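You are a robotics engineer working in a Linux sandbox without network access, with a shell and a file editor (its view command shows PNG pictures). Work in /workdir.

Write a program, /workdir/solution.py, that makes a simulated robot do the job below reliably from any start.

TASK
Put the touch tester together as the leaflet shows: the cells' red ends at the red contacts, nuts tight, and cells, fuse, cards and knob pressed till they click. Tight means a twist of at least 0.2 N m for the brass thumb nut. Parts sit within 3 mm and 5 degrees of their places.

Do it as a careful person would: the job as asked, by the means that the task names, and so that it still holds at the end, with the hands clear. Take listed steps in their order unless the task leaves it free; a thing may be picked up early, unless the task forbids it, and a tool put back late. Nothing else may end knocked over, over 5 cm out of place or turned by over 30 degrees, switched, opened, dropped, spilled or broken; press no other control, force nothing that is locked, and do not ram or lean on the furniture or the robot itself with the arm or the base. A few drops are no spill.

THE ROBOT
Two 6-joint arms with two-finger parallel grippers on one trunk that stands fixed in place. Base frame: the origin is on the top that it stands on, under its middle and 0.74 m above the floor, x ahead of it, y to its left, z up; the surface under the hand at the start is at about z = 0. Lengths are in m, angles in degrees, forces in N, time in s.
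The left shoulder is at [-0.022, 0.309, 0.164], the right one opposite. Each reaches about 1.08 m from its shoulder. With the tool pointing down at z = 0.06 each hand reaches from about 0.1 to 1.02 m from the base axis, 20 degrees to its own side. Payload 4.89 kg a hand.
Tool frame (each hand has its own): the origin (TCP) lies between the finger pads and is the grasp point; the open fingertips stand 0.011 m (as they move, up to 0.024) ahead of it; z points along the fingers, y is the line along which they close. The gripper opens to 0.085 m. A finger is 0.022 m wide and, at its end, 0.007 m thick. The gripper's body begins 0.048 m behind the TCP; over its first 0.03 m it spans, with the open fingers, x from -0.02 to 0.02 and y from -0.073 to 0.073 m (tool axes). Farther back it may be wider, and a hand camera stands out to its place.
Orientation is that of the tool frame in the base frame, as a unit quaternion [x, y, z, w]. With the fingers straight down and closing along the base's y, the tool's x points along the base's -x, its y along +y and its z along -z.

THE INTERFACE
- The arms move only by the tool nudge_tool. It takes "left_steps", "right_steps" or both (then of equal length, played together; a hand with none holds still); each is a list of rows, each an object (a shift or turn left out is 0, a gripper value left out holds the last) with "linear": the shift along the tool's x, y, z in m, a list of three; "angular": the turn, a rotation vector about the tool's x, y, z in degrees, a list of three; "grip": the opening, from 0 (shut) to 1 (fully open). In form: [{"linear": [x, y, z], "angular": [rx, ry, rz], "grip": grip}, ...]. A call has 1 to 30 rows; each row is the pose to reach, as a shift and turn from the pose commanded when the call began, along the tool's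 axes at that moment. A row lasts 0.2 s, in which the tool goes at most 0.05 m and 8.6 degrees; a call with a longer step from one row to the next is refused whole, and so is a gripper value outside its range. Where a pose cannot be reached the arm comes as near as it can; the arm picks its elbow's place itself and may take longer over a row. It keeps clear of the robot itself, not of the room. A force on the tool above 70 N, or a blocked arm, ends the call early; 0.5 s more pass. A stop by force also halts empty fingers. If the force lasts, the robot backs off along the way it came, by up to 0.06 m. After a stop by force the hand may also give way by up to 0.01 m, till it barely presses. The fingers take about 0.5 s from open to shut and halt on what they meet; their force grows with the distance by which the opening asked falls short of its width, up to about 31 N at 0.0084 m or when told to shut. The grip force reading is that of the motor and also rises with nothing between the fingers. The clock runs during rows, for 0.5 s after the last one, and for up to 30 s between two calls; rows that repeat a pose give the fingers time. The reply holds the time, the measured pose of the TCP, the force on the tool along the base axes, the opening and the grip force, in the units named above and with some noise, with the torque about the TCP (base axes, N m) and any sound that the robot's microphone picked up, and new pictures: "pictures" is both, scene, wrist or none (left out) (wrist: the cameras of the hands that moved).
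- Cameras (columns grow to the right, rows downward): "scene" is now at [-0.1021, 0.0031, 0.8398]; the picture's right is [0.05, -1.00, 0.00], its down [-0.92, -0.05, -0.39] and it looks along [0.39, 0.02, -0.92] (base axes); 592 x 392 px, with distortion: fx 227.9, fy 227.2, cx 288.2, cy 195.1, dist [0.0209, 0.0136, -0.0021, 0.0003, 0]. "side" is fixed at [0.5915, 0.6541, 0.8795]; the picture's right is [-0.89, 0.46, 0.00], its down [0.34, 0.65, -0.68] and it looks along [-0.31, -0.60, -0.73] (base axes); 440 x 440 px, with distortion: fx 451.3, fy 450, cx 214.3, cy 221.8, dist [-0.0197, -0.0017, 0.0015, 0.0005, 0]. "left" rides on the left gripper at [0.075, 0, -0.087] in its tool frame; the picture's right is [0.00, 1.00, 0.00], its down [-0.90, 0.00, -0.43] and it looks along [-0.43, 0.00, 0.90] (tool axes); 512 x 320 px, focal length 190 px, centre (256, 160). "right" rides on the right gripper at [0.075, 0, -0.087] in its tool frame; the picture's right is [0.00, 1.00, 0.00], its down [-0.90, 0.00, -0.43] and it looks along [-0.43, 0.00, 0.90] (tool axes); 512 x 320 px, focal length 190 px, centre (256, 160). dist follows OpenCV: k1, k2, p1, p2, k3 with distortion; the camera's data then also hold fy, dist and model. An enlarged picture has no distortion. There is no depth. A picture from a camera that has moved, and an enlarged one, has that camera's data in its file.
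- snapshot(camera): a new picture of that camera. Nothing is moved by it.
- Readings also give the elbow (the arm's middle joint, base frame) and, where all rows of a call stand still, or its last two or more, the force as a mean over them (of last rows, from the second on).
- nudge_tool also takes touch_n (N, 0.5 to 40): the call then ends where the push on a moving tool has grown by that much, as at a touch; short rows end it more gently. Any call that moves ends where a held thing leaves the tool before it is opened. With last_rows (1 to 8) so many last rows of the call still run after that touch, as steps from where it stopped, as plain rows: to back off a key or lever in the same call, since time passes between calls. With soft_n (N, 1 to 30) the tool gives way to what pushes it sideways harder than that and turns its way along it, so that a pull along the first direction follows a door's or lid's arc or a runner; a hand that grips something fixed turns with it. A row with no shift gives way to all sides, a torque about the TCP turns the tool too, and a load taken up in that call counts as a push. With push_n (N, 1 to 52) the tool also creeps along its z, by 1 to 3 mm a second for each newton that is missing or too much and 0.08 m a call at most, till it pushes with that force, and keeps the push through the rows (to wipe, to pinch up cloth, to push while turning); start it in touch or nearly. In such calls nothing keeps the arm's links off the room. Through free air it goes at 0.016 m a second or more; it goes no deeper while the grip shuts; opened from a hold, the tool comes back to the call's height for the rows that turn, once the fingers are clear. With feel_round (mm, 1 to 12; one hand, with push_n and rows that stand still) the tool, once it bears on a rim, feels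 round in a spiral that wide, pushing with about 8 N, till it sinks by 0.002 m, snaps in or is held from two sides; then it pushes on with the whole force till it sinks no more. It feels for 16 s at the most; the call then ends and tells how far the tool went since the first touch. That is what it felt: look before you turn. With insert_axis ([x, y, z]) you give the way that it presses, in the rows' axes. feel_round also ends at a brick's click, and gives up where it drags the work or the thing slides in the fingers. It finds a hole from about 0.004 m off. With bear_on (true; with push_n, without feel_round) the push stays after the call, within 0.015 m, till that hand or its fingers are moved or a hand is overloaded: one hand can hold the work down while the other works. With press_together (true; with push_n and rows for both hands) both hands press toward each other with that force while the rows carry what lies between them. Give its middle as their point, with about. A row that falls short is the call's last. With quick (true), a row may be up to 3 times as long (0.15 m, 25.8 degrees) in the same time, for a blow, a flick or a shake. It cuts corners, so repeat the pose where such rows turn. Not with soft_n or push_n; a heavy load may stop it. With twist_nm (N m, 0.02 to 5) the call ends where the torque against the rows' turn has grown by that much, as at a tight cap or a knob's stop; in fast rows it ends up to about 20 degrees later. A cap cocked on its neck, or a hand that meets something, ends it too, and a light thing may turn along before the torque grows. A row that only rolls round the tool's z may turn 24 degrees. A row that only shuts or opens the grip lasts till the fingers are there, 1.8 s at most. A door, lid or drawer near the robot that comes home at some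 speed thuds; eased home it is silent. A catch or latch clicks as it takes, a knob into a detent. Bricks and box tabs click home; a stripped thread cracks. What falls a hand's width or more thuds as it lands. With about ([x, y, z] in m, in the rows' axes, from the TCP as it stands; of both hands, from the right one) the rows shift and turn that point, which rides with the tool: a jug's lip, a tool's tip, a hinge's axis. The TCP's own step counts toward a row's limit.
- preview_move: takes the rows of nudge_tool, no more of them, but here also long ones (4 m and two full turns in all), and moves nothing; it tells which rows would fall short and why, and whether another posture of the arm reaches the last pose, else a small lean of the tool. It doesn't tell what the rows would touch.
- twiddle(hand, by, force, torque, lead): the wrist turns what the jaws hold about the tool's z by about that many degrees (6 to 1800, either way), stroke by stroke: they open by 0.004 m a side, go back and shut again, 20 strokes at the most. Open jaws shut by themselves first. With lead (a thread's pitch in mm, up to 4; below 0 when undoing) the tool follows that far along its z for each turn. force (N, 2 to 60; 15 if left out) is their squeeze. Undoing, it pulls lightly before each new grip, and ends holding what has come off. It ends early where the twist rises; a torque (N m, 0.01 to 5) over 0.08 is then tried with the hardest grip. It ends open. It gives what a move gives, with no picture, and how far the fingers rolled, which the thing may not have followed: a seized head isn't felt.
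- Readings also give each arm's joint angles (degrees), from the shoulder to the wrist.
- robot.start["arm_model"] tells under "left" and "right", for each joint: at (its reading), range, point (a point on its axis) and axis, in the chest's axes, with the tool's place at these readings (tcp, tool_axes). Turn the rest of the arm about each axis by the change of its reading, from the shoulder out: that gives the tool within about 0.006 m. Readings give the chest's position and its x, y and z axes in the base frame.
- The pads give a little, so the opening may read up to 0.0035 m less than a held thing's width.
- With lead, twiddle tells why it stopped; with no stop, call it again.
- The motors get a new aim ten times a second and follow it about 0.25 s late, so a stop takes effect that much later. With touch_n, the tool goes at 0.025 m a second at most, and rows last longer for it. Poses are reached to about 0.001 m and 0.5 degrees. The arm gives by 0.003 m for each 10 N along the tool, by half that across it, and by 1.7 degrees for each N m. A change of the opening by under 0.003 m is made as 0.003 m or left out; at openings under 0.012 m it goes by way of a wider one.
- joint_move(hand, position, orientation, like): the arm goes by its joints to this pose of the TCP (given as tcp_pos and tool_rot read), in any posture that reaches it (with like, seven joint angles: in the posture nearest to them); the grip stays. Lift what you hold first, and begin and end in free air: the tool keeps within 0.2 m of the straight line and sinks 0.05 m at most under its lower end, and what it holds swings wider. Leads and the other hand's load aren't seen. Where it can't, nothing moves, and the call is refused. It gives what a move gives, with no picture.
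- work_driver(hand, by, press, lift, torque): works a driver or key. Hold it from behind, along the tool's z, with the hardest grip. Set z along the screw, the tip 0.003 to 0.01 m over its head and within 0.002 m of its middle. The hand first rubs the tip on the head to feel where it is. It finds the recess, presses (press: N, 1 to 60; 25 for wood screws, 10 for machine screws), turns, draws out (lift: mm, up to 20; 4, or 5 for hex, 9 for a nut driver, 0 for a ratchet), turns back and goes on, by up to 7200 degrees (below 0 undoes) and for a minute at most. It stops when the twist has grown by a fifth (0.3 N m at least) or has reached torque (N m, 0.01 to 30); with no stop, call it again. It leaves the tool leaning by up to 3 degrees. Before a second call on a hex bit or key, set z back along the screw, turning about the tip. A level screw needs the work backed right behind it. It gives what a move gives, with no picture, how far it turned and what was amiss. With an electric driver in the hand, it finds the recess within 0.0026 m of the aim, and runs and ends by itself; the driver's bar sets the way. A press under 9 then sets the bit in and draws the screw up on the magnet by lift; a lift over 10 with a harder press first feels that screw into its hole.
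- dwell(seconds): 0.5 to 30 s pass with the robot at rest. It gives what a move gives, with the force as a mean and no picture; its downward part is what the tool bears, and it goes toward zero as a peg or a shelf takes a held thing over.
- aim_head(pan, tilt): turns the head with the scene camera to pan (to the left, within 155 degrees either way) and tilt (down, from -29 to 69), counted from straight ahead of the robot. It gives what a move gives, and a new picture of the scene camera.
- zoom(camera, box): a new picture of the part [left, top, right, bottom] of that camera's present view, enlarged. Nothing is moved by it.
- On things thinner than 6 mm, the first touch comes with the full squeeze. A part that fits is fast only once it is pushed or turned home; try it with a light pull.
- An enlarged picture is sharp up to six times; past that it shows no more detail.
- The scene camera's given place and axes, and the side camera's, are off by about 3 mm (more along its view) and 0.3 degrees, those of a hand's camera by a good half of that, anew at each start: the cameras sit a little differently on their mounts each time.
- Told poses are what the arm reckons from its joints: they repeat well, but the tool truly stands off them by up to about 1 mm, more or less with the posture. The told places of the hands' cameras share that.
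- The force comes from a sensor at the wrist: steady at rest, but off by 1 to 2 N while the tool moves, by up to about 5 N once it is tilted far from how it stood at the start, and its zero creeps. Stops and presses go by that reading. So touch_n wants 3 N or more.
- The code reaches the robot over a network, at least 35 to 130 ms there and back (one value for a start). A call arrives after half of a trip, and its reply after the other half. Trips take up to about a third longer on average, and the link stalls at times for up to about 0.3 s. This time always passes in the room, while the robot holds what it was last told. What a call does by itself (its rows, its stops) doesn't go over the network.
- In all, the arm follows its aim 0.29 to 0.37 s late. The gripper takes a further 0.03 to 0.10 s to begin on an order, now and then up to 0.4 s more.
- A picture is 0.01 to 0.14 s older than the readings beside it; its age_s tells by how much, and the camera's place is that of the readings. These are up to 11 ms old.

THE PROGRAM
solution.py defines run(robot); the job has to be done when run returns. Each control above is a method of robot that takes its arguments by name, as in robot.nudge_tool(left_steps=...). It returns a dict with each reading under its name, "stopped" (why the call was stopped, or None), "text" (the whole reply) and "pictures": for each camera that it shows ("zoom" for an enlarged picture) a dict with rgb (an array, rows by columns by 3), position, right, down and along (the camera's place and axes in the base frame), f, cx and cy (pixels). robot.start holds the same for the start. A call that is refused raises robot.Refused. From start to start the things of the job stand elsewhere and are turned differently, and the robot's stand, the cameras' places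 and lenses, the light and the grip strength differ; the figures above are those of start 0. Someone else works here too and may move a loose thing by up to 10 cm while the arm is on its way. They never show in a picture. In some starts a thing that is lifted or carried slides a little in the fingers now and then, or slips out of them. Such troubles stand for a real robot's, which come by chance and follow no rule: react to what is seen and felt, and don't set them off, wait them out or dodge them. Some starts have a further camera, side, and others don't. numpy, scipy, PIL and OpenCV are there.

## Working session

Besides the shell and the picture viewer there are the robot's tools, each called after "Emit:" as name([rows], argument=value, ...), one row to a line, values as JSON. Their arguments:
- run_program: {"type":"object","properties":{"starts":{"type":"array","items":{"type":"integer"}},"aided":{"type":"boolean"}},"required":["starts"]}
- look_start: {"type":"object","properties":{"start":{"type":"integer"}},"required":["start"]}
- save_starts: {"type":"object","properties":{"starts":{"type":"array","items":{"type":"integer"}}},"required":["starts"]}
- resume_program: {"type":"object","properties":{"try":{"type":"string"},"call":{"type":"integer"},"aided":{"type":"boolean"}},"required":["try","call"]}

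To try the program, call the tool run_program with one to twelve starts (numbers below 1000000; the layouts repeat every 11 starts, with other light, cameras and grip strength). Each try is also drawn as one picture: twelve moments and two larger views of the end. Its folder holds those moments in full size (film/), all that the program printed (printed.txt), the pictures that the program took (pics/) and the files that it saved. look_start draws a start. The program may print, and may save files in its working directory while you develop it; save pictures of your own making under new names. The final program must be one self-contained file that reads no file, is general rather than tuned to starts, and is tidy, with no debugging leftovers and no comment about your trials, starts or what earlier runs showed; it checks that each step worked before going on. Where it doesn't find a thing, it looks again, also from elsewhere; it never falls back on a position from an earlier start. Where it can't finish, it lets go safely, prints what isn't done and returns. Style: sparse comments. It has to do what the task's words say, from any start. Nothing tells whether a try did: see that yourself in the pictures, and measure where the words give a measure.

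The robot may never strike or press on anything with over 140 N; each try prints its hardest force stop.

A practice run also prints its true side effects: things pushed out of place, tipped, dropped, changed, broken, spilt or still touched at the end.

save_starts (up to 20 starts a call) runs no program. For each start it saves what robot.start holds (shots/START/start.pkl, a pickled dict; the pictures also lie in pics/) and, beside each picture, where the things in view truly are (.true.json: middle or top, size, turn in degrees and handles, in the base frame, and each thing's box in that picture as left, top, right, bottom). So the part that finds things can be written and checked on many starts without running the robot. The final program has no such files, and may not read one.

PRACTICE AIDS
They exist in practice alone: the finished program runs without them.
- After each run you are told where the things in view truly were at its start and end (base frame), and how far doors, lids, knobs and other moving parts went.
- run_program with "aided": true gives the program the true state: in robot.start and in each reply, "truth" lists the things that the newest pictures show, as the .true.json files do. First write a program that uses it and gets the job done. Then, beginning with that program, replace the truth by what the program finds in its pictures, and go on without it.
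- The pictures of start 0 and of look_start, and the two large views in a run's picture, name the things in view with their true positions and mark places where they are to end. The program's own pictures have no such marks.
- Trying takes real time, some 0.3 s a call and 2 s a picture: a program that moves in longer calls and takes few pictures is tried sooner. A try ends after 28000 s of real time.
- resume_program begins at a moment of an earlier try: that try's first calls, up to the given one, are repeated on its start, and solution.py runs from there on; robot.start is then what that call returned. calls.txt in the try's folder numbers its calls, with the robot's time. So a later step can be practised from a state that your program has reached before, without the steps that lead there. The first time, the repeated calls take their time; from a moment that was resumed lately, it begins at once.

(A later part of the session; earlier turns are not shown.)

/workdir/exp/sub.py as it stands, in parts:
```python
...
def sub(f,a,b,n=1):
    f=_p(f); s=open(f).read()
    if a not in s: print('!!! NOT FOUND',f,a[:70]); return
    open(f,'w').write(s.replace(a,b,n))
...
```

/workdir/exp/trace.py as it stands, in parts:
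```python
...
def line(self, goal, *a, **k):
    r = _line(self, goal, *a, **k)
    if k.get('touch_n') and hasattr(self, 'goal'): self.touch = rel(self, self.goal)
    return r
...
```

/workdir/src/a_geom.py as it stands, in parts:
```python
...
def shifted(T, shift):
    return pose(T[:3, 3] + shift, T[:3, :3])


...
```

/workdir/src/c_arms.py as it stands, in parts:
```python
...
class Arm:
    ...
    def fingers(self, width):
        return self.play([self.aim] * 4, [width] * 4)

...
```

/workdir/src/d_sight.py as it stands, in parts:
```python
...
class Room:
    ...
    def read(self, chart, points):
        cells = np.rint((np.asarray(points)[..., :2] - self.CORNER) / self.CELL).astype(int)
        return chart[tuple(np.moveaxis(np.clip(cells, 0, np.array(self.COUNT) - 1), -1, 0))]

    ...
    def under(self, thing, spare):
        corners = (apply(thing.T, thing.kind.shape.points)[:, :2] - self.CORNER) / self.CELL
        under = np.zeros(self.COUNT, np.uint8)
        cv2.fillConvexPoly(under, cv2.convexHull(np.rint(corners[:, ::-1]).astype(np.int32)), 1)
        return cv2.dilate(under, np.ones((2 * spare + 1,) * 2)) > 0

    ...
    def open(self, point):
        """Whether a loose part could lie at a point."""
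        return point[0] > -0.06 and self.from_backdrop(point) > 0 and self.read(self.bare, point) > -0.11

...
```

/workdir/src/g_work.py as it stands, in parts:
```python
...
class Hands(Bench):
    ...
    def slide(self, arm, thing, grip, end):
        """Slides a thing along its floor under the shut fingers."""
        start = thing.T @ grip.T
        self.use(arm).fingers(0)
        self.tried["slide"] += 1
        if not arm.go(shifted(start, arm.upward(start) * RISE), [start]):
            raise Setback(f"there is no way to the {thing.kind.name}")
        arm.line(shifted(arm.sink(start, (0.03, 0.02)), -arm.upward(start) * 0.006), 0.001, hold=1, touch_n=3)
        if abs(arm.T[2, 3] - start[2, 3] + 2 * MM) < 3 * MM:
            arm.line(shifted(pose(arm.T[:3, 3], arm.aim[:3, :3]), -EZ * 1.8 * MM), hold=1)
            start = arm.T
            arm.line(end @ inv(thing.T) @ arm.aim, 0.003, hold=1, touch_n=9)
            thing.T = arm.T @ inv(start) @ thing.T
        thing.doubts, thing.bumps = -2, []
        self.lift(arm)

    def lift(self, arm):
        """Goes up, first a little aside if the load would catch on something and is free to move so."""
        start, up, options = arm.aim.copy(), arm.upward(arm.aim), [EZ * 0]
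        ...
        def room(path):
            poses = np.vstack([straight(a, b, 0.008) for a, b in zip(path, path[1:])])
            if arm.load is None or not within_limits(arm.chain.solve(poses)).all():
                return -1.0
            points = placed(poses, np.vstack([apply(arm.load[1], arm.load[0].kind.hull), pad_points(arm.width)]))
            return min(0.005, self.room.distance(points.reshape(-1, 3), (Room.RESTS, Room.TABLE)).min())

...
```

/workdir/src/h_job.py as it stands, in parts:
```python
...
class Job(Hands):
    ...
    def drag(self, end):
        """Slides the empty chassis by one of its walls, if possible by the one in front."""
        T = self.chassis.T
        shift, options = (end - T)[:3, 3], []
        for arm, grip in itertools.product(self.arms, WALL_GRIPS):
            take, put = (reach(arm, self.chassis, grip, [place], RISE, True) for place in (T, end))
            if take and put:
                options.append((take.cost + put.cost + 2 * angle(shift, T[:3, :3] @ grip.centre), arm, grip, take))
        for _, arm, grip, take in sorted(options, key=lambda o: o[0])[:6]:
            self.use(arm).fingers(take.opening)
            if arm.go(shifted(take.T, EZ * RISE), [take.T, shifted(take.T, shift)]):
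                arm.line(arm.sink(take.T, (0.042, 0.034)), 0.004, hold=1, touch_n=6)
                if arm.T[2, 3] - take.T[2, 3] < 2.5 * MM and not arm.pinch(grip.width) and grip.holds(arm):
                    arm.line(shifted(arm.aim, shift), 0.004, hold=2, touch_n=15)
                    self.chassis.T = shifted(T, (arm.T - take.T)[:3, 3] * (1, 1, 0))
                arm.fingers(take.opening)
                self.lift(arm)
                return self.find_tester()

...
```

```bash
cd /workdir && cat src/e_job.py && cat exp/sub.py exp/crowd.py exp/full.py
```

```text
# ---------------------------------------------------------------- keeping track of the parts

NUMBERS = {"cell": 2, "nut": 2}
SURVEY = ((65, 0.37), (28, 0.37), (-12, 0.35), (-52, 0.32))
SEARCH = ((92, 0.33), (72, 0.45), (46, 0.33), (8, 0.3), (-32, 0.3), (-75, 0.28))


class Bench:
    """Both arms and what they have seen."""

    def __init__(self, robot):
        self.room = Room()
        self.arms = [Arm(robot, name, self.room) for name in ("left", "right")]
        self.arms[0].other, self.arms[1].other = self.arms[::-1]
        self.refuted, self.last_seen, self.tried = [], {}, collections.Counter()

    def park(self, arm):
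        return gap(arm.aim, arm.home)[0] < 0.01 or arm.go(arm.home)

    def use(self, arm):
        """Gets the other arm out of the way."""
        self.park(arm.other)
        return arm

    def prepare(self):
        for arm in self.arms:
            arm.line(shifted(arm.aim, EZ * max(0.01, 0.36 - arm.aim[2, 3])), 0.04)
        for arm in sorted(self.arms, key=lambda a: abs(a.T[1, 3])):
            self.park(arm)
        for arm in self.arms:
            arm.calibrate()
            arm.fingers(85)

    def sweep(self, arm, stops, height=0.33):
        """Overviews from stops (bearing, radius) round the arm's foot."""
        views = []
        for bearing, radius in stops:
            out, side = (rot(EZ * (bearing + a)) @ EX * arm.chain.flip for a in (0, 90 if bearing < 0 else -90))
            spot = pose(arm.chain.base * (1, 1, 0) + out * radius + EZ * height, frame(-EZ, side))
            if self.use(arm).free(spot[None], 0.02)[0] and arm.go(spot):
                views.append(arm.overview())
        if arm.mat is None and views:
            arm.mat = mat_colour(views)
            for view in views:
                paint(view, arm.mat)
        return views

    def survey(self):
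        left, right = self.arms
        views = self.sweep(left, SURVEY[::-1]) + self.sweep(right, SURVEY[:3])
        self.room.chart(views)
        self.room.outline()
        views += self.sweep(right, SURVEY[3:])
        self.room.chart(views[-1:])
        for view in views:
            view.screens += self.room.backdrop()
            blank(view)
        for kind in KINDS.values():
            for _, T in self.room.credible(locate(views, kind, self.room.things, self.room.open, 5))[:NUMBERS.get(kind.name, 1)]:
                self.room.add(Thing(kind, at_rest(kind, T, self.room.things)))

    def behold(self, arm, points, *subjects):
        """A picture of some points, with all but its subjects that may hide them as screens."""
        view = arm.look(points, 1.1)
        view.screens += [(t.kind.shape, t.T) for t in self.room.things
                         if t not in subjects and math.dist(t.middle, points.mean(0)) < t.kind.reach + 0.15]
        if arm.load:
            view.screens.append((arm.load[0].kind.shape, view.tool @ arm.load[1]))
        return view

    def study(self, arm, thing, bounds):
        view = self.behold(arm, bounds, thing)
        expect(view, self.others(thing))
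        return view

    def close_views(self, arm, point, distance, shoot):
        """Two pictures of a place from different sides, as far as the arm gets there."""
        views = []
        self.use(arm)
        for _ in range(2):
            if any(arm.go(spot) for spot in itertools.islice(arm.viewpoints(point, distance, [v.eye for v in views]), 5)):
                views.append(shoot())
        return views

    def inspect(self, thing, arm):
        """Finds a thing's pose from close by; False if it is not seen where it was."""
        kind, others, bounds = thing.kind, self.others(thing), thing.bounds(0.026 if thing.doubts < 0 else 0.014)
        views = self.close_views(arm, thing.middle, 0.15 + 0.8 * kind.reach, lambda: self.study(arm, thing, bounds))
        if not views:
            return False

        def near(point):
            return math.dist(point[:2], thing.middle[:2]) < kind.reach + 0.025

        floor = max(0.0, apply(thing.T, kind.hull)[:, 2].min() - 0.007)
        found = [sighting(views, kind, thing.T, others), *locate(views, kind, others, near, 2, floor)]
        if thing.doubts or max(mark for mark, _ in found) < 0.3:
            found += locate(views, kind, others, near, 2, floor, tumbled=True)
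        mark, T = max(found, key=lambda s: s[0])
        if mark < 0.22 or not shows(views, kind, T):
            return False
        thing.T = at_rest(kind, T, others)
        self.room.add(thing, views)
        return True

    def others(self, thing):
        return [t for t in self.room.things if t is not thing]

    def nearer(self, point):
        """The arms with empty hands, the one nearer to a point first."""
        return sorted((arm for arm in self.arms if not arm.load), key=lambda arm: math.dist(arm.chain.base, point))

    def searches(self, near):
        """Sets of pictures that look ever farther for a thing last seen near a point."""
        for arm in self.nearer(near)[:1] if near is not None else ():
            yield self.close_views(arm, near * (1, 1, 0), 0.28, arm.overview)
        for stops, height in ((SURVEY, 0.33), (SEARCH, 0.27)):
            yield [view for arm in self.arms if not arm.load for view in self.sweep(arm, stops, height)]

    def search(self, kind, near, known, hunches=()):
        """Looks for a thing that is missing, also at the poses `hunches`, and returns its rough pose."""
        def letdowns(point):
            return sum(name == kind.name and math.dist(p[:2], point[:2]) < 0.015 for name, p in self.refuted)

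        def possible(point):
            return self.room.open(point) and letdowns(point) < 3

        best, found = 0.07, None
        for views in self.searches(near):
            self.room.chart(views)
            for view in views:
                view.screens += [(t.kind.shape, t.T) for t in known]
            sightings = [sight for floor, tumbled in ((0, False), (0.025, False), (0.012, True))
                         for sight in locate(views, kind, known, possible, 4, floor, tumbled)]
            for mark, T in self.room.credible(sightings + [sighting(views, kind, T, known) for T in hunches if views]):
                mark *= 0.55 ** letdowns(apply(T, kind.shape.middle))
                if mark > best:
                    best, found = mark, T
            if best > 0.3:
                break
        if found is None:
            raise Impasse(f"the {kind.name} cannot be found")
        return at_rest(kind, found, known)

    def lose(self, thing):
        self.room.remove(thing)
        self.last_seen[thing.kind.name] = thing.middle

    def find(self, name, hunches=()):
        """A loose thing of a kind with its exact pose; one that has gone astray comes first."""
        kind = KINDS[name]
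        for _ in range(5):
            loose = [t for t in self.room.things if t.kind is kind and t.seat is None]
            if name in self.last_seen or not loose:
                thing = Thing(kind, self.search(kind, self.last_seen.pop(name, None), self.room.things, hunches))
                thing.doubts = -2
                self.room.add(thing)
            else:
                thing = min(loose, key=lambda t: t.doubts)
            if thing.misses < 2 and any(self.inspect(thing, arm) for arm in self.nearer(thing.middle)):
                return thing
            self.refuted.append((name, thing.middle))
            self.lose(thing)
        raise Setback(f"the {name} cannot be made out")
import glob as _g
def _p(f): return _g.glob('/workdir/src/'+f.replace('src/','')+'*')[0]
def sub(f,a,b,n=1):
    f=_p(f); s=open(f).read()
    if a not in s: print('!!! NOT FOUND',f,a[:70]); return
    open(f,'w').write(s.replace(a,b,n))
def between(f,a,b,new):
    f=_p(f); s=open(f).read()
    if a not in s or (b and b not in s[s.index(a):]): print('!!! NOT FOUND',f,a[:70]); return
    i=s.index(a); j=s.index(b,i) if b else len(s); open(f,'w').write(s[:i]+new+s[j:])
A,P,K,C,D,E_,F,G,H='a_','b_parts.py','b_partskinds','c_','d_','e_','f_','g_','h_'

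# first pulls the chassis to a cramped place, so that make_room has something to do
_make_room = Job.make_room; _drag = Job.drag
def drag(self, end):
    a = self.chassis.T.copy(); _drag(self, end)
    print('DRAG from', ps(a), 'to', ps(end), 'got', ps(self.chassis.T), 'true', tr(self, 'chassis'), 'ease', self.ease(self.chassis.T))
Job.drag = drag
def make_room(self):
    T = self.chassis.T; r = np.random.default_rng(1)
    ends = [shifted(T, np.array([*r.uniform((-0.13, -0.1), (0, 0.1)), 0])) for _ in range(400)]
    ends = [e for e in ends if e[0, 3] > 0.17 and abs(e[1, 3]) < 0.175 and self.clear_way(e)]
    ends = sorted(ends, key=lambda e: e[0, 3] - 0.5 * abs(e[1, 3]))[:40]
    print('CROWD', len(ends), 'ease here', self.ease(T))
    if ends: self.drag(min(ends, key=self.ease))
    _make_room(self)
Job.make_room = make_room

_run = run; _init = Job.__init__; _install = Job.install
def __init__(self, robot): _init(self, robot); self.spy = robot; Job.me = self
Job.__init__ = __init__
def install(self, name, seat):
    k = len(STEPS) - len(self.pending); print('##', k, name); _install(self, name, seat); save_state(self, 's%d' % (k + 1))
Job.install = install
class OverBudget(Exception): pass
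_find = Job.find
def find(self, *a):
    if time.time() - self.t0 > globals().get('BUDGET', 4000): raise OverBudget()
    return _find(self, *a)
Job.find = find
def run(robot):
    Job.t0 = time.time()
    import io, contextlib, traceback
    spy = Spy(robot); spy.echo = True; t0 = time.time()
    class Log:
        f = open('log.txt', 'w'); short = []
        def write(s, x):
            s.f.write(x); s.f.flush()
            if x.startswith(('Trying', 'Stopped', 'In leaving')): s.short.append(x[:110])
        def flush(s): pass
    with contextlib.redirect_stdout(Log()):
        try: _run(spy)
        except Exception: print('Stopped CRASH ' + traceback.format_exc()[-90:]); print(traceback.format_exc())
    pickle.dump(EVENTS, open('events.pkl', 'wb'))
    print('left', len(Job.me.pending), 'setbacks', len(Log.short), 'real', round(time.time() - t0), [x[:60] for x in Log.short if x.startswith('Stopped')])
```

```bash
cd /workdir && cat src/f_plan.py
```

```text
# ---------------------------------------------------------------- grips and seats

RISE = 0.05
STAGING, AWKWARD = 45, 55
TILTS = (0, 10, -10, 20, -20, 30, -30, 38, -38, 45, 52, 60)
PAD = np.array([p for p in grid([0, *np.arange(-11, 11.1, 0.5)], [0], np.arange(0, -37.5, -0.5))
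                if math.hypot(max(abs(p[0]) - 6.5, 0), max(p[2] + 4.5, 0)) < 4.6])


class Grip:
    """The tool's pose in a part's frame. The pads close along `closing` round `centre`, reach `depth` past it
    along `inward`, and are tilted about the closing line; a positive tilt has the camera on the upper side.
    `give` is how much narrower the part may become by turning between them."""

    def __init__(self, closing, inward, centre, depth, width, cost, tilt, give=0.0):
        level = frame(inward, np.cross(closing, inward))
        pad = PAD @ rot(EY * tilt).T
        pad[:, 2] += depth - pad[:, 2].max()
        section = pad[np.abs(pad[:, 2]) < 0.6, 0]
        pad[:, 0] -= (section.min() + section.max()) / 2
        R = level @ rot(EY * tilt)
        self.T = at(*(centre + level @ pad[0] - R[:, 2] * tip(width)), R)
        self.centre, self.width, self.cost = centre * MM, width, cost + max(0.1 * tilt, -0.4 * tilt)
        self.least, self.sound = max(0.4 * (width - give), width - give - 4), True

    def holds(self, arm):
        return self.least < arm.width < self.width + 2

    def askew(self, width):
        """What is left of the grip once the part has shifted in it; it will only do for laying it down."""
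        grip = copy.copy(self)
        grip.least, grip.width, grip.sound = 0.5, max(width, self.width), False
        return grip


def grips(*specs, tilts=TILTS):
    return [Grip(closing * k, inward, np.array(centre, float), depth, width, cost, tilt)
            for closing, inwards, centre, depth, width, cost in specs
            for inward in inwards for k in (1, -1) for tilt in tilts]


def makeshifts(thing):
    """Grips from above, all round a thing as it lies, that will do for taking it elsewhere."""
    shape, R = thing.kind.shape, thing.T[:3, :3]
    ends = shape.points[shape.ends.T] - shape.middle
    points = np.linspace(*ends, 16).reshape(-1, 3) @ R.T / MM
    frames = [rot(EZ * (heading(R[:, np.argmin(np.abs(R[2]))]) + yaw)) for yaw in np.arange(0, 180, 7.5)]
    for offset in (0, 2, -2, 4, -4, 8, -8, 14, -14, 22, -22):
        slices = [[p[np.abs(p[:, 0] - offset) < half] for half in (7, 11)] for p in points @ frames]
        widths = np.array([np.ptp(p[:, 1]) if len(p) and p[:, 0].min() < offset < p[:, 0].max() else 99 for p, _ in slices])
        settled = widths
        for k in (1, -1) * 8:
            settled = np.where(np.roll(widths, k) < widths + 0.05, np.minimum(settled, np.roll(settled, k)), settled)
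        for axes, (p, wider), width, give in zip(R.T @ frames, slices, widths, widths - settled):
            # Between slanting sides the thing would be squeezed out.
            if width < 78 and max(wider[:, 1].max() - p[:, 1].max(), p[:, 1].min() - wider[:, 1].min()) < 1.1:
                sides = [p[np.abs(p[:, 1] - y) < 0.7] for y in (p[:, 1].min(), p[:, 1].max())]
                level, top = min(side[:, 2].mean() for side in sides), min(side[:, 2].max() for side in sides)
                deep = level - np.clip(level - points[:, 2].min() - 0.3, 0.7, 3)
                for bottom, k, tilt in itertools.product((deep, top - 4.5) if top > deep + 5.5 else (deep,), (1, -1), (0, 20, -20, 38)):
                    depth = np.clip(level - bottom, 0.7, 3)
                    centre = shape.middle / MM + axes @ (offset, np.mean([side[:, 1].mean() for side in sides]), bottom + depth)
                    cost = 20 + 15 * (bottom > deep) + abs(offset) + 3 * give
                    yield Grip(k * axes[:, 1], -axes[:, 2], centre, depth, width, cost, tilt, give)


def fingertips(thing):
    """Places for the shut fingers just over the top of a thing as it lies."""
    R = thing.T[:3, :3]
    points = thing.kind.shape.points @ R.T / MM
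    crown = points[points[:, 2] > points[:, 2].max() - 1]
    top = (crown.min(0) + crown.max(0)) / 2 * (1, 1, 0) + EZ * (points[:, 2].max() + 2)
    for yaw, shift, tilt in itertools.product(range(0, 360, 30), [EZ * 0, *ring(0, 0, 4, 0, 4), EX * 7, EX * -7], (0, 20, -20)):
        axes = rot(EZ * (heading(R[:, np.argmin(np.abs(R[2]))]) + yaw))
        yield Grip(R.T @ axes[:, 1], -R[2], R.T @ (top + axes @ shift), 0, 0, 2 * np.linalg.norm(shift), tilt)


class Fitting:
    """How a kind of part is held and put in; lengths are given in millimetres.

    turns: leave it as it is. lying: how it is laid down. aslant: attitudes from which it topples to lie so.
    giving, taking: grips for passing it from hand to hand.
    hover, entry, inside: heights above its seat at which it is clear of the tester, meets its mouth, and is surely in.
    snug: height above which it may still stand on a rim inside.
    asides: shifts of the hand that show the seat. top: where it is pressed. push: the force that leads it in."""

    def __init__(self, grips, turns, lying, hover, entry, inside, top=None, giving=(), taking=(),
                 asides=((-30, 32), (-30, -32)), push=10.0, aslant=(), snug=None):
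        self.grips, self.turns, self.lying, self.giving, self.taking = grips, turns, lying, giving, taking
        self.hover, self.entry, self.inside, self.top = hover * MM, entry * MM, inside * MM, top and top * MM
        self.asides, self.push, self.aslant, self.snug = asides, push, aslant, (snug or inside) * MM


ASLANT = [rot(EY * 28) @ R for R in (EDGEWAYS, HEADLONG, np.eye(3))]
FITTINGS = {
    "board": Fitting(grips((EY, [-EZ], (6, 0, 8), 4.5, 38.1, 0), (EY, [-EZ], (-22, 0, 8), 4.5, 38.1, 25),
                           (EX, [-EZ], (6, 0, 8), 3.5, 9.1, 15)),
                     turns(EZ, [0]), at(), 52, 7, 3.5, asides=((0, 25), (0, -25))),
    "cell": Fitting(grips((EY, [-EZ], (0, 0, 0), 6, 18, 0), (EY, [-EZ], (0, 0, 0), 3.5, 18, 10),
                          (EY, [-EZ], (16, 0, 0), 5, 18, 20), (EY, [-EZ], (-16, 0, 0), 5, 18, 20),
                          (EY, [-EZ], (25, 0, 0), 4, 18, 35), (EY, [-EZ], (-25, 0, 0), 4, 18, 35),
                          (EY, [-EZ], (0, 0, 0), 1.8, 18, 45), (EX, [-EZ], (0, 0, 0), 5, 65, 10)),
                    turns(EX, range(0, 360, 15)), at(z=9), 55, 15, 7.5, top=9, aslant=[rot(EY * 62), rot(EY * -62)]),
    "fuse": Fitting(grips((EY, [EX, -EX], (0, 0, 13.7), 2, 19, 0), (EY, [-EZ, EZ], (0, 0, 13.7), 4, 19, 0),
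                          (EX, [-EZ, EZ], (0, 0, 13.7), 2, 4.6, 0), (EX, [EY, -EY], (0, 0, 14.5), 3, 4.6, 5),
                          (EZ, [EX, -EX], (0, 0, 9.9), 2.6, 19.85, 15)),
                    turns(EZ, (0, 180)), at(z=2.3, R=SIDEWAYS), 57, 8, 7, top=19.85, push=14, aslant=ASLANT,
                    giving=grips((EY, [EX, -EX], (0, 0, 2), 2.1, 19, 0), tilts=[0])
                    + grips((EY, [EZ], (0, 0, 10), 3, 19, 0), (EY, [EZ], (0, 0, 2), 2.2, 15, 20)),
                    taking=grips((EX, [-EZ], (0, 0, 17), 2.6, 4.6, 0), tilts=[0])),
    "cover": Fitting(grips((EY, [-EZ], (0, -30, 22.5), 17, 11.6, 0), (EX, [-EZ], (0, -30, 18), 12.5, 64, 40)),
                     turns(EZ, [0]), at(), 34, 16, 6, asides=((0, 100), (0, -100), (-110, 0))),
    "nut": Fitting(grips((EY, [-EZ], (0, 0, 9.5), 5.5, 25.4, 0)), turns(EZ, range(0, 360, 15)), at(), 30, 12.5, 8.5,
                   giving=grips((EY, [EZ], (0, 0, 7.5), 2.5, 25.4, 0))
                   + grips((EY, [EX], (0, 0, -2), 4, 25.4, 0), tilts=[0]),
                   taking=grips((EX, [-EZ], (0, 0, 10.5), 3, 25.4, 0), tilts=[0])),
    "card": Fitting(grips((EX, [-EZ], (0, 0, 34), 6, 8.1, 0), (EX, [EY, -EY, EZ], (0, 0, 35), 4, 8.1, 20),
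                          (EY, [-EZ, EZ], (0, 0, 34), 6, 30, 20), (EY, [EX, -EX], (0, 0, 34), 3, 30, 20)),
                    turns(EZ, (0, 180)), at(z=4.05, R=SIDEWAYS), 55, 19, 9, top=42, push=14, aslant=ASLANT, snug=5.5,
                    giving=grips((EY, [EX, -EX], (0, 0, 22), 3, 30, 0), (EY, [EX, -EX], (0, 0, 10), 3, 30, 10), tilts=[0]),
                    taking=grips((EX, [-EZ], (0, 0, 38), 3, 8.1, 0), tilts=[0])),
    "knob": Fitting(grips((EY, [-EZ], (0, 0, 9), 5, 21.7, 0)), turns(EZ, range(0, 360, 20)), at(), 35, 11, 9, top=16, push=14,
                    giving=grips((EY, [EZ], (0, 0, 4), 2.7, 21.7, 0))
                    + grips((EY, [EX], (0, 0, -4.5), 4, 21.7, 0), tilts=[0]),
                    taking=grips((EX, [-EZ], (0, 0, 12), 3, 21.7, 0), tilts=[0]))}


def fitting(thing):
    return FITTINGS[thing.kind.name.split()[-1]]


def pad_points(width):
    """Points on the fingers' ends, in the tool frame."""
    rim = [(x, 0) for x in (0, 3.3, 6.5)] + [(8.2, 0.35), (9.7, 1.3), (10.65, 2.8)] + [(11, z) for z in range(5, 36, 5)]
    points = [(x, y, z) for x, z in rim for y in (0, 3.3, 6.6)]
    points += [(x, y, z) for x in (0, 3.5, 7) for y, z in ((11.55, 6.4), (13.55, 11.4), (13.55, 18), (13.55, 25))]
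    points = np.array(points) * (1, 1, -1) + (0, width / 2, tip(width))
    return np.vstack([points * (i, j, 1) for i in (-1, 1) for j in (-1, 1)]) * MM


class Reach:
    """A way down to a part's pose with a grip: how awkward it is, the tool's pose there, and the opening."""

    def __init__(self, cost, T, opening, part):
        self.cost, self.T, self.opening, self.part = cost, T, opening, part


def covered(points, T, opening):
    """The share of some points that lie in the way of the fingers."""
    x, y, z = (apply(inv(T), points) / MM).T
    return np.mean((np.abs(x) < 11.5) & (np.abs(np.abs(y) - opening / 2 - 6.5) < 7.5) & (z < tip(opening) + 0.5))


def lean(T):
    return np.degrees(np.arccos(np.clip(-T[..., 2, 2], -1, 1)))


def reach(arm, thing, grip, places, rise, aboard=False):
    """The best way in which an arm can hold a thing by a grip at one of some poses, and go up by `rise`."""
    places = np.array(places)
    tools = places @ grip.T
    columns = np.repeat(tools[:, None], 5, axis=1)
    columns[:, :, :3, 3] += arm.upward(tools)[:, None] * np.array([0, 0.005, 0.012, 0.025, rise])[:, None]
    joints = arm.chain.solve(columns).reshape(-1, 5, 6)
    spare = np.minimum(joints - LOWEST, HIGHEST - joints).min((1, 2))
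    costs = lean(tools) * (1 if aboard else 0.4) + 60 * np.abs(tools[:, 2, 1]) + 0.03 * np.abs(joints[:, 0, 5])
    costs += 1.2 * np.maximum(0, 10 - spare) + 80 * max(0.0, math.dist(tools[0, :2, 3], arm.chain.base[:2]) - 0.62)
    good = (spare > 2) & (lean(tools) < 66) & (np.abs(tools[:, 2, 1]) < 0.55)
    best = None
    for k, play in itertools.product(np.argsort(np.where(good, costs, 1e9))[:good.sum()], (7, 4, 2.5)):
        cost, opening = costs[k] + 3 * (7 - play), min(grip.width + 2 * play, 85)
        if best and cost > best.cost - 1:
            continue
        pads = np.vstack([apply(T, pad_points(opening)) for T in columns[k, :3]] + [apply(tools[k], pad_points(grip.width))])
        tight = arm.room.distance(pads + EZ * 2 * MM, (thing, Room.RESTS, Room.TABLE)).min()
        if tight < 0.7 * MM or pads[:, 2].min() < -0.5 * MM or \
                Thing(thing.kind, places[k]).distance(pads[:len(pads) // 4]).min() < 0.5 * MM:
            continue
        own = arm.own_gaps(joints[k], opening, None, arm.other.at_home).min()
        links = arm.room_gaps(joints[k], opening, skip=(thing, Room.RESTS), pads=False).min()
        tight = min(tight, links - 1 * MM)
        if tight > 0.7 * MM and own > 0:
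            sunk = 0.0 if aboard else max(0.0, -arm.room.from_rests(pads).min())
            cost += 12 * np.maximum(0, 1 - np.array([tight / 0.004, own / 0.015, links / 0.012])).sum()
            cost += 20 * (sunk > 0) + 6 * sunk / MM + sum(200 * covered(bump, tools[k], opening) for bump in thing.bumps)
            if not best or cost < best.cost:
                best = Reach(cost, tools[k], opening, places[k])
    return best


class Plan:
    """One arm takes a thing and puts it at its seat, lays it down elsewhere, passes it on with the grip `meeting`,
    or slides it under its fingertips to the pose `slide`."""

    def __init__(self, arm, grip, take, put=None, staging=False, meeting=None, slide=None, cost=0.0):
        self.arm, self.grip, self.take, self.put = arm, grip, take, put
        self.staging, self.meeting, self.slide = staging, meeting, slide
        self.cost = cost + grip.cost + take.cost + (put.cost if put else 0)


class Planner:
    """Ways to get a thing to a seat; `tried` counts the vain tries by arm and by arm and grip."""

    def __init__(self, arms, thing, seat, tried):
        self.arms, self.room, self.thing, self.how = arms, arms[0].room, thing, fitting(thing)
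        self.seat, self.tried, self.puts = seat, tried, {}

    def put(self, arm, grip):
        if (arm, grip) not in self.puts:
            places = shifted(self.seat, EZ * self.how.inside / 2) @ self.how.turns
            places = places[lean(places @ grip.T) < 32]
            self.puts[arm, grip] = len(places) and reach(arm, self.thing, grip, places, self.how.hover, True)
        return self.puts[arm, grip]

    def take(self, arm, grip, T, turned=True):
        way = reach(arm, self.thing, grip, T @ self.how.turns if turned else [T], RISE)
        if way and T is self.thing.T:
            way.cost += 12 * self.tried[arm, grip] + 20 * self.tried[arm]
        return way

    def direct(self, T):
        plans = []
        for grip, arm in itertools.product(sorted(self.how.grips, key=lambda g: g.cost), self.arms):
            if grip.cost + lean(self.seat @ self.how.turns @ grip.T).min() < min([p.cost for p in plans], default=1e9) + 5:
                take = self.put(arm, grip) and self.take(arm, grip, T)
                if take:
                    plans.append(Plan(arm, grip, take, self.put(arm, grip)))
        return plans

    def passed(self, T):
        plans = []
        for arm, grip in itertools.product(self.arms, self.how.giving):
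            take = self.take(arm, grip, T)
            for second in self.how.taking if take else ():
                put = self.put(arm.other, second)
                if put and apart(grip, second):
                    plans.append(Plan(arm, grip, take, put, meeting=second, cost=20))
        return plans

    def spots(self, lying):
        """Poses in which the thing could lie clear of everything, the handiest first."""
        thing = self.thing
        lying = shifted(lying, -apply(lying, thing.kind.shape.middle) * (1, 1, 0))
        corners = apply(lying, thing.kind.shape.points)
        footprint = grid(*[np.linspace(corners[:, k].min(), corners[:, k].max(), 7) for k in (0, 1)], [0.01])
        poses = np.array([flat(p, yaw) for p in grid(np.arange(0.03, 0.43, 0.03), np.arange(-0.45, 0.5, 0.03), [0])
                          for yaw in range(0, 360, 30)])
        clear = self.room.read(self.room.vacant(thing), placed(poses, footprint)).min(1)
        radii = np.array([np.linalg.norm((poses[:, :3, 3] - arm.chain.base)[:, :2], axis=1) for arm in self.arms])
        costs = np.maximum(0, 0.33 - radii.min(0)) + np.maximum(0, poses[:, 0, 3] - 0.35) - np.minimum(clear, 0.06)
        costs += 0.05 * np.linalg.norm(poses[:, :3, 3] - thing.middle, axis=1) + 0.02 * np.random.default_rng(0).random(len(costs))
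        return poses[np.argsort(np.where(clear > 0.008, costs, 9))[:min(40, np.sum(clear > 0.008))]] @ lying

    def takes(self, T):
        """Ways to take the thing up, whatever is to follow."""
        plans = [Plan(arm, grip, take, staging=True) for arm in self.arms for grip in self.how.grips
                 if (take := self.take(arm, grip, T))]
        chance = np.random.default_rng(self.tried.total())
        for grip in sorted(makeshifts(self.thing), key=lambda g: g.cost + 3 * self.tried.total() * chance.random()):
            if sum(plan.cost < grip.cost + 25 for plan in plans) > 7:
                break
            pads = apply(T @ grip.T, pad_points(grip.width + 5)) + EZ * 2 * MM
            if self.room.distance(pads, (self.thing, Room.RESTS, Room.TABLE)).min() > 0:
                plans += [Plan(arm, grip, take, staging=True) for arm in self.arms if (take := self.take(arm, grip, T, False))]
        return sorted(plans, key=lambda p: p.cost)

    def staged(self, takes, limit):
        plans = []
        for spot in self.spots(self.how.lying) if takes else ():
            for first in takes[:12]:
                put = first.cost + STAGING < limit and self.take(first.arm, first.grip, shifted(spot, EZ * 0.3 * MM))
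                onward = put and min(self.direct(spot) + self.passed(spot), key=lambda p: p.cost, default=None)
                if onward:
                    plans.append(Plan(first.arm, first.grip, first.take, put, staging=True, cost=STAGING + onward.cost))
                if put:
                    break
            if len(plans) > 3:
                break
        return plans

    def berths(self, arm, grip):
        """Ways to lay down a thing that is held by a grip: as it should lie, aslant so that it topples, or anyhow."""
        kind = self.thing.kind
        aslant = [shifted(kind.grounded(R), EZ * 2 * MM) for R in self.how.aslant]
        anyhow = [kind.grounded(R) for R in [T[:3, :3] for T in kind.rests] + [DOWN @ grip.T[:3, :3].T]]
        for rest in [self.how.lying, *aslant, *anyhow]:
            yield from filter(None, (self.take(arm, grip, spot) for spot in self.spots(rest)))

    def slides(self):
        """Ways to slide a small thing along its floor to where there is more room to grip it."""
        thing, T, middle = self.thing, self.thing.T, self.thing.middle
        floor = floor_under(middle, self.room.things)
        if not thing.kind.core or apply(T, thing.kind.hull)[:, 2].min() > floor + 2 * MM:
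            return

        def room(poses, points, radii=0.0):
            points = placed(poses, points)
            points[..., 2] = np.maximum(points[..., 2], floor + 3.5 * MM)
            return (self.room.distance(points.reshape(-1, 3), (thing, Room.TABLE)).reshape(len(poses), -1) - radii).min(1)

        def elbowroom(grip):
            centres, radii = gripper_balls(grip.width + 5)
            return np.minimum(room(ends @ grip.T, pad_points(grip.width + 3)), room(ends @ grip.T, centres[14:], radii[14:]) - MM)

        moves = grid((0, 4, 8, 13, 19, 26, 35), heading(self.seat[:3, 0]) + np.arange(0, 360, 30), (0, 25, -25, 50, -50))
        if thing.kind.axis is not None and abs(T[2, :3] @ thing.kind.axis) < 0.5:  # it would roll from under the fingers
            moves = grid(range(0, 50, 2), heading(T[:3, :3] @ thing.kind.axis) + np.array([0, 180]), [0])
        ends = np.array([flat(middle + rot(EZ * a) @ EX * r * MM, turn) @ shifted(T, -middle) for r, a, turn in moves])
        plain = sorted((grip for grip in makeshifts(thing) if lean(T @ grip.T) < 1), key=lambda g: g.cost)[:20:2]
        gains = np.max([np.zeros(len(ends)) - 1, *map(elbowroom, plain)], axis=0)
        good = gains > max(1.3 * MM, gains[0] + 1 * MM)
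        costs = moves[:, 0] + 0.2 * np.abs(moves[:, 2]) - 10 * np.minimum(gains / MM, 3.4)
        paths = [between(T, ends[k], 12) for k in np.argsort(np.where(good, costs, 1e9))[:good.sum()]]
        paths = [path for path in paths if (gaps := room(path, thing.kind.shape.points)).min() > min(0, gaps[0]) - 0.5 * MM]
        for path, grip in itertools.product(paths[:8], sorted(fingertips(thing), key=lambda g: g.cost)):
            if room(path @ grip.T, pad_points(0) + EZ * MM).min() > 0.5 * MM:
                for arm in self.arms:
                    take, put = (reach(arm, thing, grip, [place], RISE) for place in path[[0, -1]])
                    if take and put and np.abs(np.diff(arm.chain.solve([take.T, put.T]), axis=0)).max() < 90:
                        yield Plan(arm, grip, take, put, slide=path[-1])

    def best(self):
        T = self.thing.T
        plans = self.direct(T)
        if min([p.cost for p in plans], default=1e9) > STAGING:
            plans += self.passed(T)
        limit = min([p.cost for p in plans], default=1e9)
        if limit > STAGING + 30:
            takes = self.takes(T)
            plans = plans + self.staged(takes, limit - 15) or takes
        plan = min(plans, key=lambda p: p.cost, default=None)
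        if plan is None or plan.grip.cost + plan.take.cost > AWKWARD + 25 * self.tried["slide"]:
            return min(itertools.islice(self.slides(), 8), key=lambda p: p.cost, default=plan)
        return plan


def apart(first, second):
    """Whether two hands can hold a thing at once."""
    between_tools = inv(first.T) @ second.T
    (a, ra), (b, rb) = gripper_balls(first.width + 8), gripper_balls(second.width + 8)
    gaps = np.linalg.norm(a[:, None] - apply(between_tools, b), axis=-1) - ra[:, None] - rb
    pads = finger_shape(first.width).distance(apply(between_tools, pad_points(second.width)))
    return pads.min() > 1.2 * MM and min(gaps[14:].min(), gaps[:, 14:].min()) > 3 * MM


def meetings(giver, held, grip):
    """Tool poses of both hands at which the giver's load can be taken over with a grip, the best first."""
    taker = giver.other
    toward = heading(giver.chain.base - taker.chain.base)
    axes = [frame(rot(EZ * (toward + swing)) @ rot(EY * -tilt) @ -EZ, EX) @ rot(EZ * roll)
            for tilt in (20, 45, 70, 95) for swing in (-30, 0, 30) for roll in range(0, 360, 30)]
    spots = grid((0.22, 0.29, 0.36), np.arange(-0.2, 0.21, 0.1), (0.14, 0.2, 0.27))
    takers = np.array([pose(p, R) for p in spots for R in axes])
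    givers = takers @ inv(grip.T) @ inv(held)
    paths = [np.stack([T, T @ at(z=-55)], 1) for T in (givers, takers)]
    joints = [arm.chain.solve(path).reshape(-1, 2, 6) for arm, path in zip((giver, taker), paths)]
    spare = np.min([np.minimum(q - LOWEST, HIGHEST - q).min((1, 2)) for q in joints], axis=0)
    costs = np.maximum(lean(givers), lean(takers)) + 2 * np.maximum(0, 20 - spare) + 200 * takers[:, 2, 3]
    costs += 20 * (giver.room.read(giver.room.bare, takers[:, :3, 3]) < 0.03)
    for k in np.argsort(np.where(spare > 4, costs, 1e9))[:min(300, np.sum(spare > 4))]:
        hands = list(zip((giver, taker), (q[k] for q in joints), (giver.width + 8, grip.width + 8)))
        bodies = [arm.body(q[:1], width) for arm, q, width in hands]
        if all(arm.own_gaps(q, width, None, body, True).min() > 0.004 and arm.room_gaps(q, width).min() > 0.02
               for (arm, q, width), body in zip(hands, bodies[::-1])):
            yield givers[k], takers[k]
```

```bash
cd /workdir && grep -n "class Room" -A 175 src/d_sight.py
```

```text
351:class Room:
352-    """The bench as far as it is known: walls, cartons, leaflet, parts, and the low rests that are not mat."""
353-    CELL, CORNER, COUNT = 0.003, np.array([-0.15, -0.9]), (300, 600)
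354-    RESTS, TABLE = "rests", "table"
355-
356-    def __init__(self):
357-        self.things, self.feet = [], []
358-        self.wall, self.cartons, self.leaflet, self.margin = -0.69, 0.47, None, 0.008
359-        self.mat, self.footprints = np.zeros(self.COUNT, bool), {}
360-        self.bare = np.zeros(self.COUNT, np.float32)
361-        self.spots = np.pad(np.stack(np.indices(self.COUNT), -1) * self.CELL + self.CORNER, ((0, 0), (0, 0), (0, 1)))
362-
363-    def read(self, chart, points):
364-        cells = np.rint((np.asarray(points)[..., :2] - self.CORNER) / self.CELL).astype(int)
365-        return chart[tuple(np.moveaxis(np.clip(cells, 0, np.array(self.COUNT) - 1), -1, 0))]
366-
367-    def distance(self, points, skip=()):
368-        x, y, z = points.T
369-        gaps = [y - self.wall, self.cartons + 0.2 - x, np.maximum(self.cartons - self.margin - x, z - 0.108)]
370-        gaps += [np.maximum(np.hypot(x - a, y - b) - COLLAR, np.abs(z - 0.057) - 0.022) for a, b, _ in self.feet]
371-        if self.TABLE not in skip:
372-            gaps.append(z)
373-        if self.leaflet is None:
374-            gaps.append(np.maximum(0.38 - x, z - 0.27))
375-        else:
376-            gaps.append(LEAFLET.distance(apply(inv(self.leaflet), points)) - 0.002)
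377-        if self.RESTS not in skip:
378-            gaps.append(self.from_rests(points))
379-        low, high = points.min(0) - 0.05, points.max(0) + 0.05
380-        near = [t for t in self.things if np.all(np.abs(t.middle - np.clip(t.middle, low, high)) < t.kind.reach)]
381-        return np.min(gaps + [thing.distance(points) for thing in near if thing not in skip], axis=0)
382-
383-    def from_rests(self, points):
384-        return np.maximum(self.read(self.bare, points), points[:, 2] - 0.017)
385-
386-    def chart(self, views):
387-        """Notes where the pictures show the mat."""
388-        for view in views:
389-            steep = view.eye[2] > 0.5 * np.linalg.norm(self.spots - view.eye, axis=-1)
390-            seen = np.zeros(self.COUNT, np.uint8)
391-            seen[steep] = labels_at(view, self.spots[steep]) == MAT
392-            self.mat |= cv2.morphologyEx(seen, cv2.MORPH_OPEN, np.ones((2, 2))) > 0
393-        self.bare = self.measure(np.any([self.mat, *self.footprints.values()], axis=0))
394-
395-    def under(self, thing, spare):
396-        corners = (apply(thing.T, thing.kind.shape.points)[:, :2] - self.CORNER) / self.CELL
397-        under = np.zeros(self.COUNT, np.uint8)
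398-        cv2.fillConvexPoly(under, cv2.convexHull(np.rint(corners[:, ::-1]).astype(np.int32)), 1)
399-        return cv2.dilate(under, np.ones((2 * spare + 1,) * 2)) > 0
400-
401-    def add(self, thing, views=()):
402-        """Takes note of a thing; what hides the mat under it is no rest to beware of."""
403-        if thing not in self.things:
404-            self.things.append(thing)
405-        self.footprints[thing] = self.under(thing, 1 if views else 2)
406-        self.chart(views)
407-
408-    def remove(self, thing, lifted=False):
409-        self.things.remove(thing)
410-        footprint = self.footprints.pop(thing, False)
411-        if lifted and apply(thing.T, thing.kind.hull)[:, 2].min() < 1 * MM and np.abs(thing.T[2, :3]).max() > 0.9999:
412-            self.mat |= footprint
413-        self.chart([])
414-
415-    def measure(self, free):
416-        """Signed distances from what is not free, specks aside."""
417-        solid = cv2.morphologyEx((~free).astype(np.uint8), cv2.MORPH_OPEN, np.ones((5, 5)))
418-        inside, outside = (cv2.distanceTransform(a, cv2.DIST_L2, 5) for a in (solid, 1 - solid))
419-        return (outside - inside) * self.CELL
420-
421-    def vacant(self, thing):
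422-        """A chart of how much room there is to lay a thing down."""
423-        free = self.mat & ~np.any([self.under(other, 2) for other in self.things if other is not thing], axis=0)
424-        return self.measure(free)
425-
426-    def outline(self):
427-        """Finds the side wall, the leaflet and the row of cartons from the edges of the mat."""
428-        xs, ys = self.spots[:, 0, 0], self.spots[0, :, 1]
429-        share = self.mat[(xs > 0.15) & (xs < 0.45)].mean(0)
430-        self.wall = min(-0.69, ys[np.argmax(share > 0.45)] - 0.21)
431-        along = np.linspace(-200, 200, 11)
432-        inner = np.vstack([grid(along, (-90, -70, -30), [0]), grid((-204, 204), (-85, -70, -55), [0])]) * MM
433-        outer = np.vstack([grid(along, [-103], [0]), grid((-217, 217), (-95, -85, -75), [0])]) * MM
434-        middles = grid(np.arange(0.45, 0.68, 0.005), np.arange(-0.35, 0.35, 0.005), [0])
435-        best = 0.0
436-        for yaw in np.arange(-120, -60, 1.5):
437-            hidden, shown = (self.read(self.mat, middles[:, None] + apply(flat((0, 0, 0), yaw), points)).mean(1)
438-                             for points in (inner, outer))
439-            marks = shown * (1 - hidden)
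440-            if marks.max() > max(best, 0.55):
441-                best, self.leaflet = marks.max(), flat(middles[marks >= marks.max() - 0.01].mean(0), yaw)
442-        if self.leaflet is not None:
443-            beside = (np.abs(ys - self.leaflet[1, 3]) > 0.25) & (share > 0.45)
444-            share = self.mat[:, beside].mean(1)
445-            self.cartons = xs[np.argmax((xs > 0.44) & (share < 0.72))] - 0.003
446-
447-    def backdrop(self):
448-        """Screens for the printed things at the back, whose pictures must not be taken for parts."""
449-        if self.leaflet is None:
450-            return []
451-        return [(CARTONS, pose(EX * self.cartons)), (LEAFLET_SCREEN, self.leaflet)]
452-
453-    def from_backdrop(self, point):
454-        leaflet = 1.0 if self.leaflet is None else LEAFLET.distance(apply(inv(self.leaflet), [point * (1, 1, 0)]))[0]
455-        return min(self.cartons - point[0], leaflet - 0.01)
456-
457-    def open(self, point):
458-        """Whether a loose part could lie at a point."""
459-        return point[0] > -0.06 and self.from_backdrop(point) > 0 and self.read(self.bare, point) > -0.11
460-
461-    def credible(self, sightings):
462-        """The sightings that are good enough, the best first, with less trust in those right by the backdrop."""
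463-        marked = [(mark * (1 if self.from_backdrop(T[:3, 3]) > 0.025 else 0.5), T) for mark, T in sightings if mark > 0.15]
464-        return sorted(marked, key=lambda m: -m[0])
```

```bash
cd /workdir && python - <<'E'
exec(open('exp/sub.py').read())
sub(H,"""                    arm.line(shifted(arm.aim, shift), 0.004, hold=2, touch_n=15)
""","""                    self.room.mat |= self.room.under(self.chassis, 0)
                    arm.line(shifted(arm.aim, shift), 0.004, hold=2, touch_n=30)
""")
sub(G,"""        thing.doubts, thing.bumps = -2, []
        self.lift(arm)
""","""        thing.doubts, thing.bumps = -2, []
        if arm.width > 0.5:  # something thin has got wedged between the pads
            arm.fingers(6)
        self.lift(arm)
""")
E
./build.sh exp/dev.py exp/trace.py exp/rec.py exp/crowd.py exp/full.py; grep -n "def slide" -A 20 src/g_work.py | tail -8; cat exp/check.py
```

```text
2754 solution.py
67-        thing.doubts, thing.bumps = -2, []
68-        if arm.width > 0.5:  # something thin has got wedged between the pads
69-            arm.fingers(6)
70-        self.lift(arm)
71-
72-    def lift(self, arm):
73-        """Goes up, first a little aside if the load would catch on something and is free to move so."""
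74-        start, up, options = arm.aim.copy(), arm.upward(arm.aim), [EZ * 0]
# check.py RUN "start x y yaw; ..." : top views of the cell bay before the cover and of the finished top
import sys,glob,json,numpy as np,cv2
run=sys.argv[1]; rows=[]
def top(f,x,y,yaw,z,box,s):
    c=json.load(open(f[:-3]+'json')); im=cv2.imread(f)
    u,v=np.meshgrid(np.arange(box[0],box[2],1/s),np.arange(box[3],box[1],-1/s))
    a=np.radians(yaw); P=np.stack([x+(u*np.cos(a)-v*np.sin(a))/1e3,y+(u*np.sin(a)+v*np.cos(a))/1e3,0*u+z],-1)-c['position']
    d=P@np.array(c['along']); U=c['f']*(P@np.array(c['right']))/d+c['cx']; V=c['f']*(P@np.array(c['down']))/d+c['cy']
    U[d<0.02]=-9
    return cv2.remap(im,U.astype('f4'),V.astype('f4'),cv2.INTER_LINEAR), c['f']/max(np.median(d),1e-3), (U>0)&(U<im.shape[1])&(V>0)&(V<im.shape[0])
for item in sys.argv[2].split(';'):
    st,x,y,yaw=item.split(); x,y,yaw=float(x),float(y),float(yaw)
    d=glob.glob(f'/workdir/runs/{run}_start{st}')[0]
    fs=sorted(glob.glob(d+'/pics/*zoom.png'),key=lambda f:int(f.split('/')[-1].split('_')[0]))
    sc=[]
    for f in fs:
        im,res,ok=top(f,x,y,yaw,0.026,(-50,-60,50,-44),0.5); h=cv2.cvtColor(im,cv2.COLOR_BGR2HSV)
        m=(h[...,0]>122)&(h[...,0]<150)&(h[...,1]>90)&(h[...,2]>30); sc.append((min(m[:,:18].mean(),m[:,32:].mean()),ok[:,20:30].mean()))
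    k=[i for i,(s,o) in enumerate(sc) if s>0.08 and o>0.95]
    print(st,[fs[i].split('/')[-1][:3] for i in k])
    a=[top(fs[i],x,y,yaw,0.025,(-95,-75,95,-25),2.2)[0] for i in k[:1]+k[-1:]] or [np.zeros((110,418,3),'u1')]*2
    a=np.vstack(a)
    b=[top(f,x,y,yaw,0.045,(-100,-35,100,65),2.2)[0][:a.shape[0]] for f in fs[-2:]]
    row=np.hstack([a]+b); row=(255*(row/255)**0.75).astype('u1'); cv2.putText(row,st,(3,16),0,0.6,(0,255,255),2); rows.append(row)
for i in range(0,len(rows),6): cv2.imwrite(f'/workdir/v/c{i//6}.png',np.vstack(rows[i:i+6]))
```

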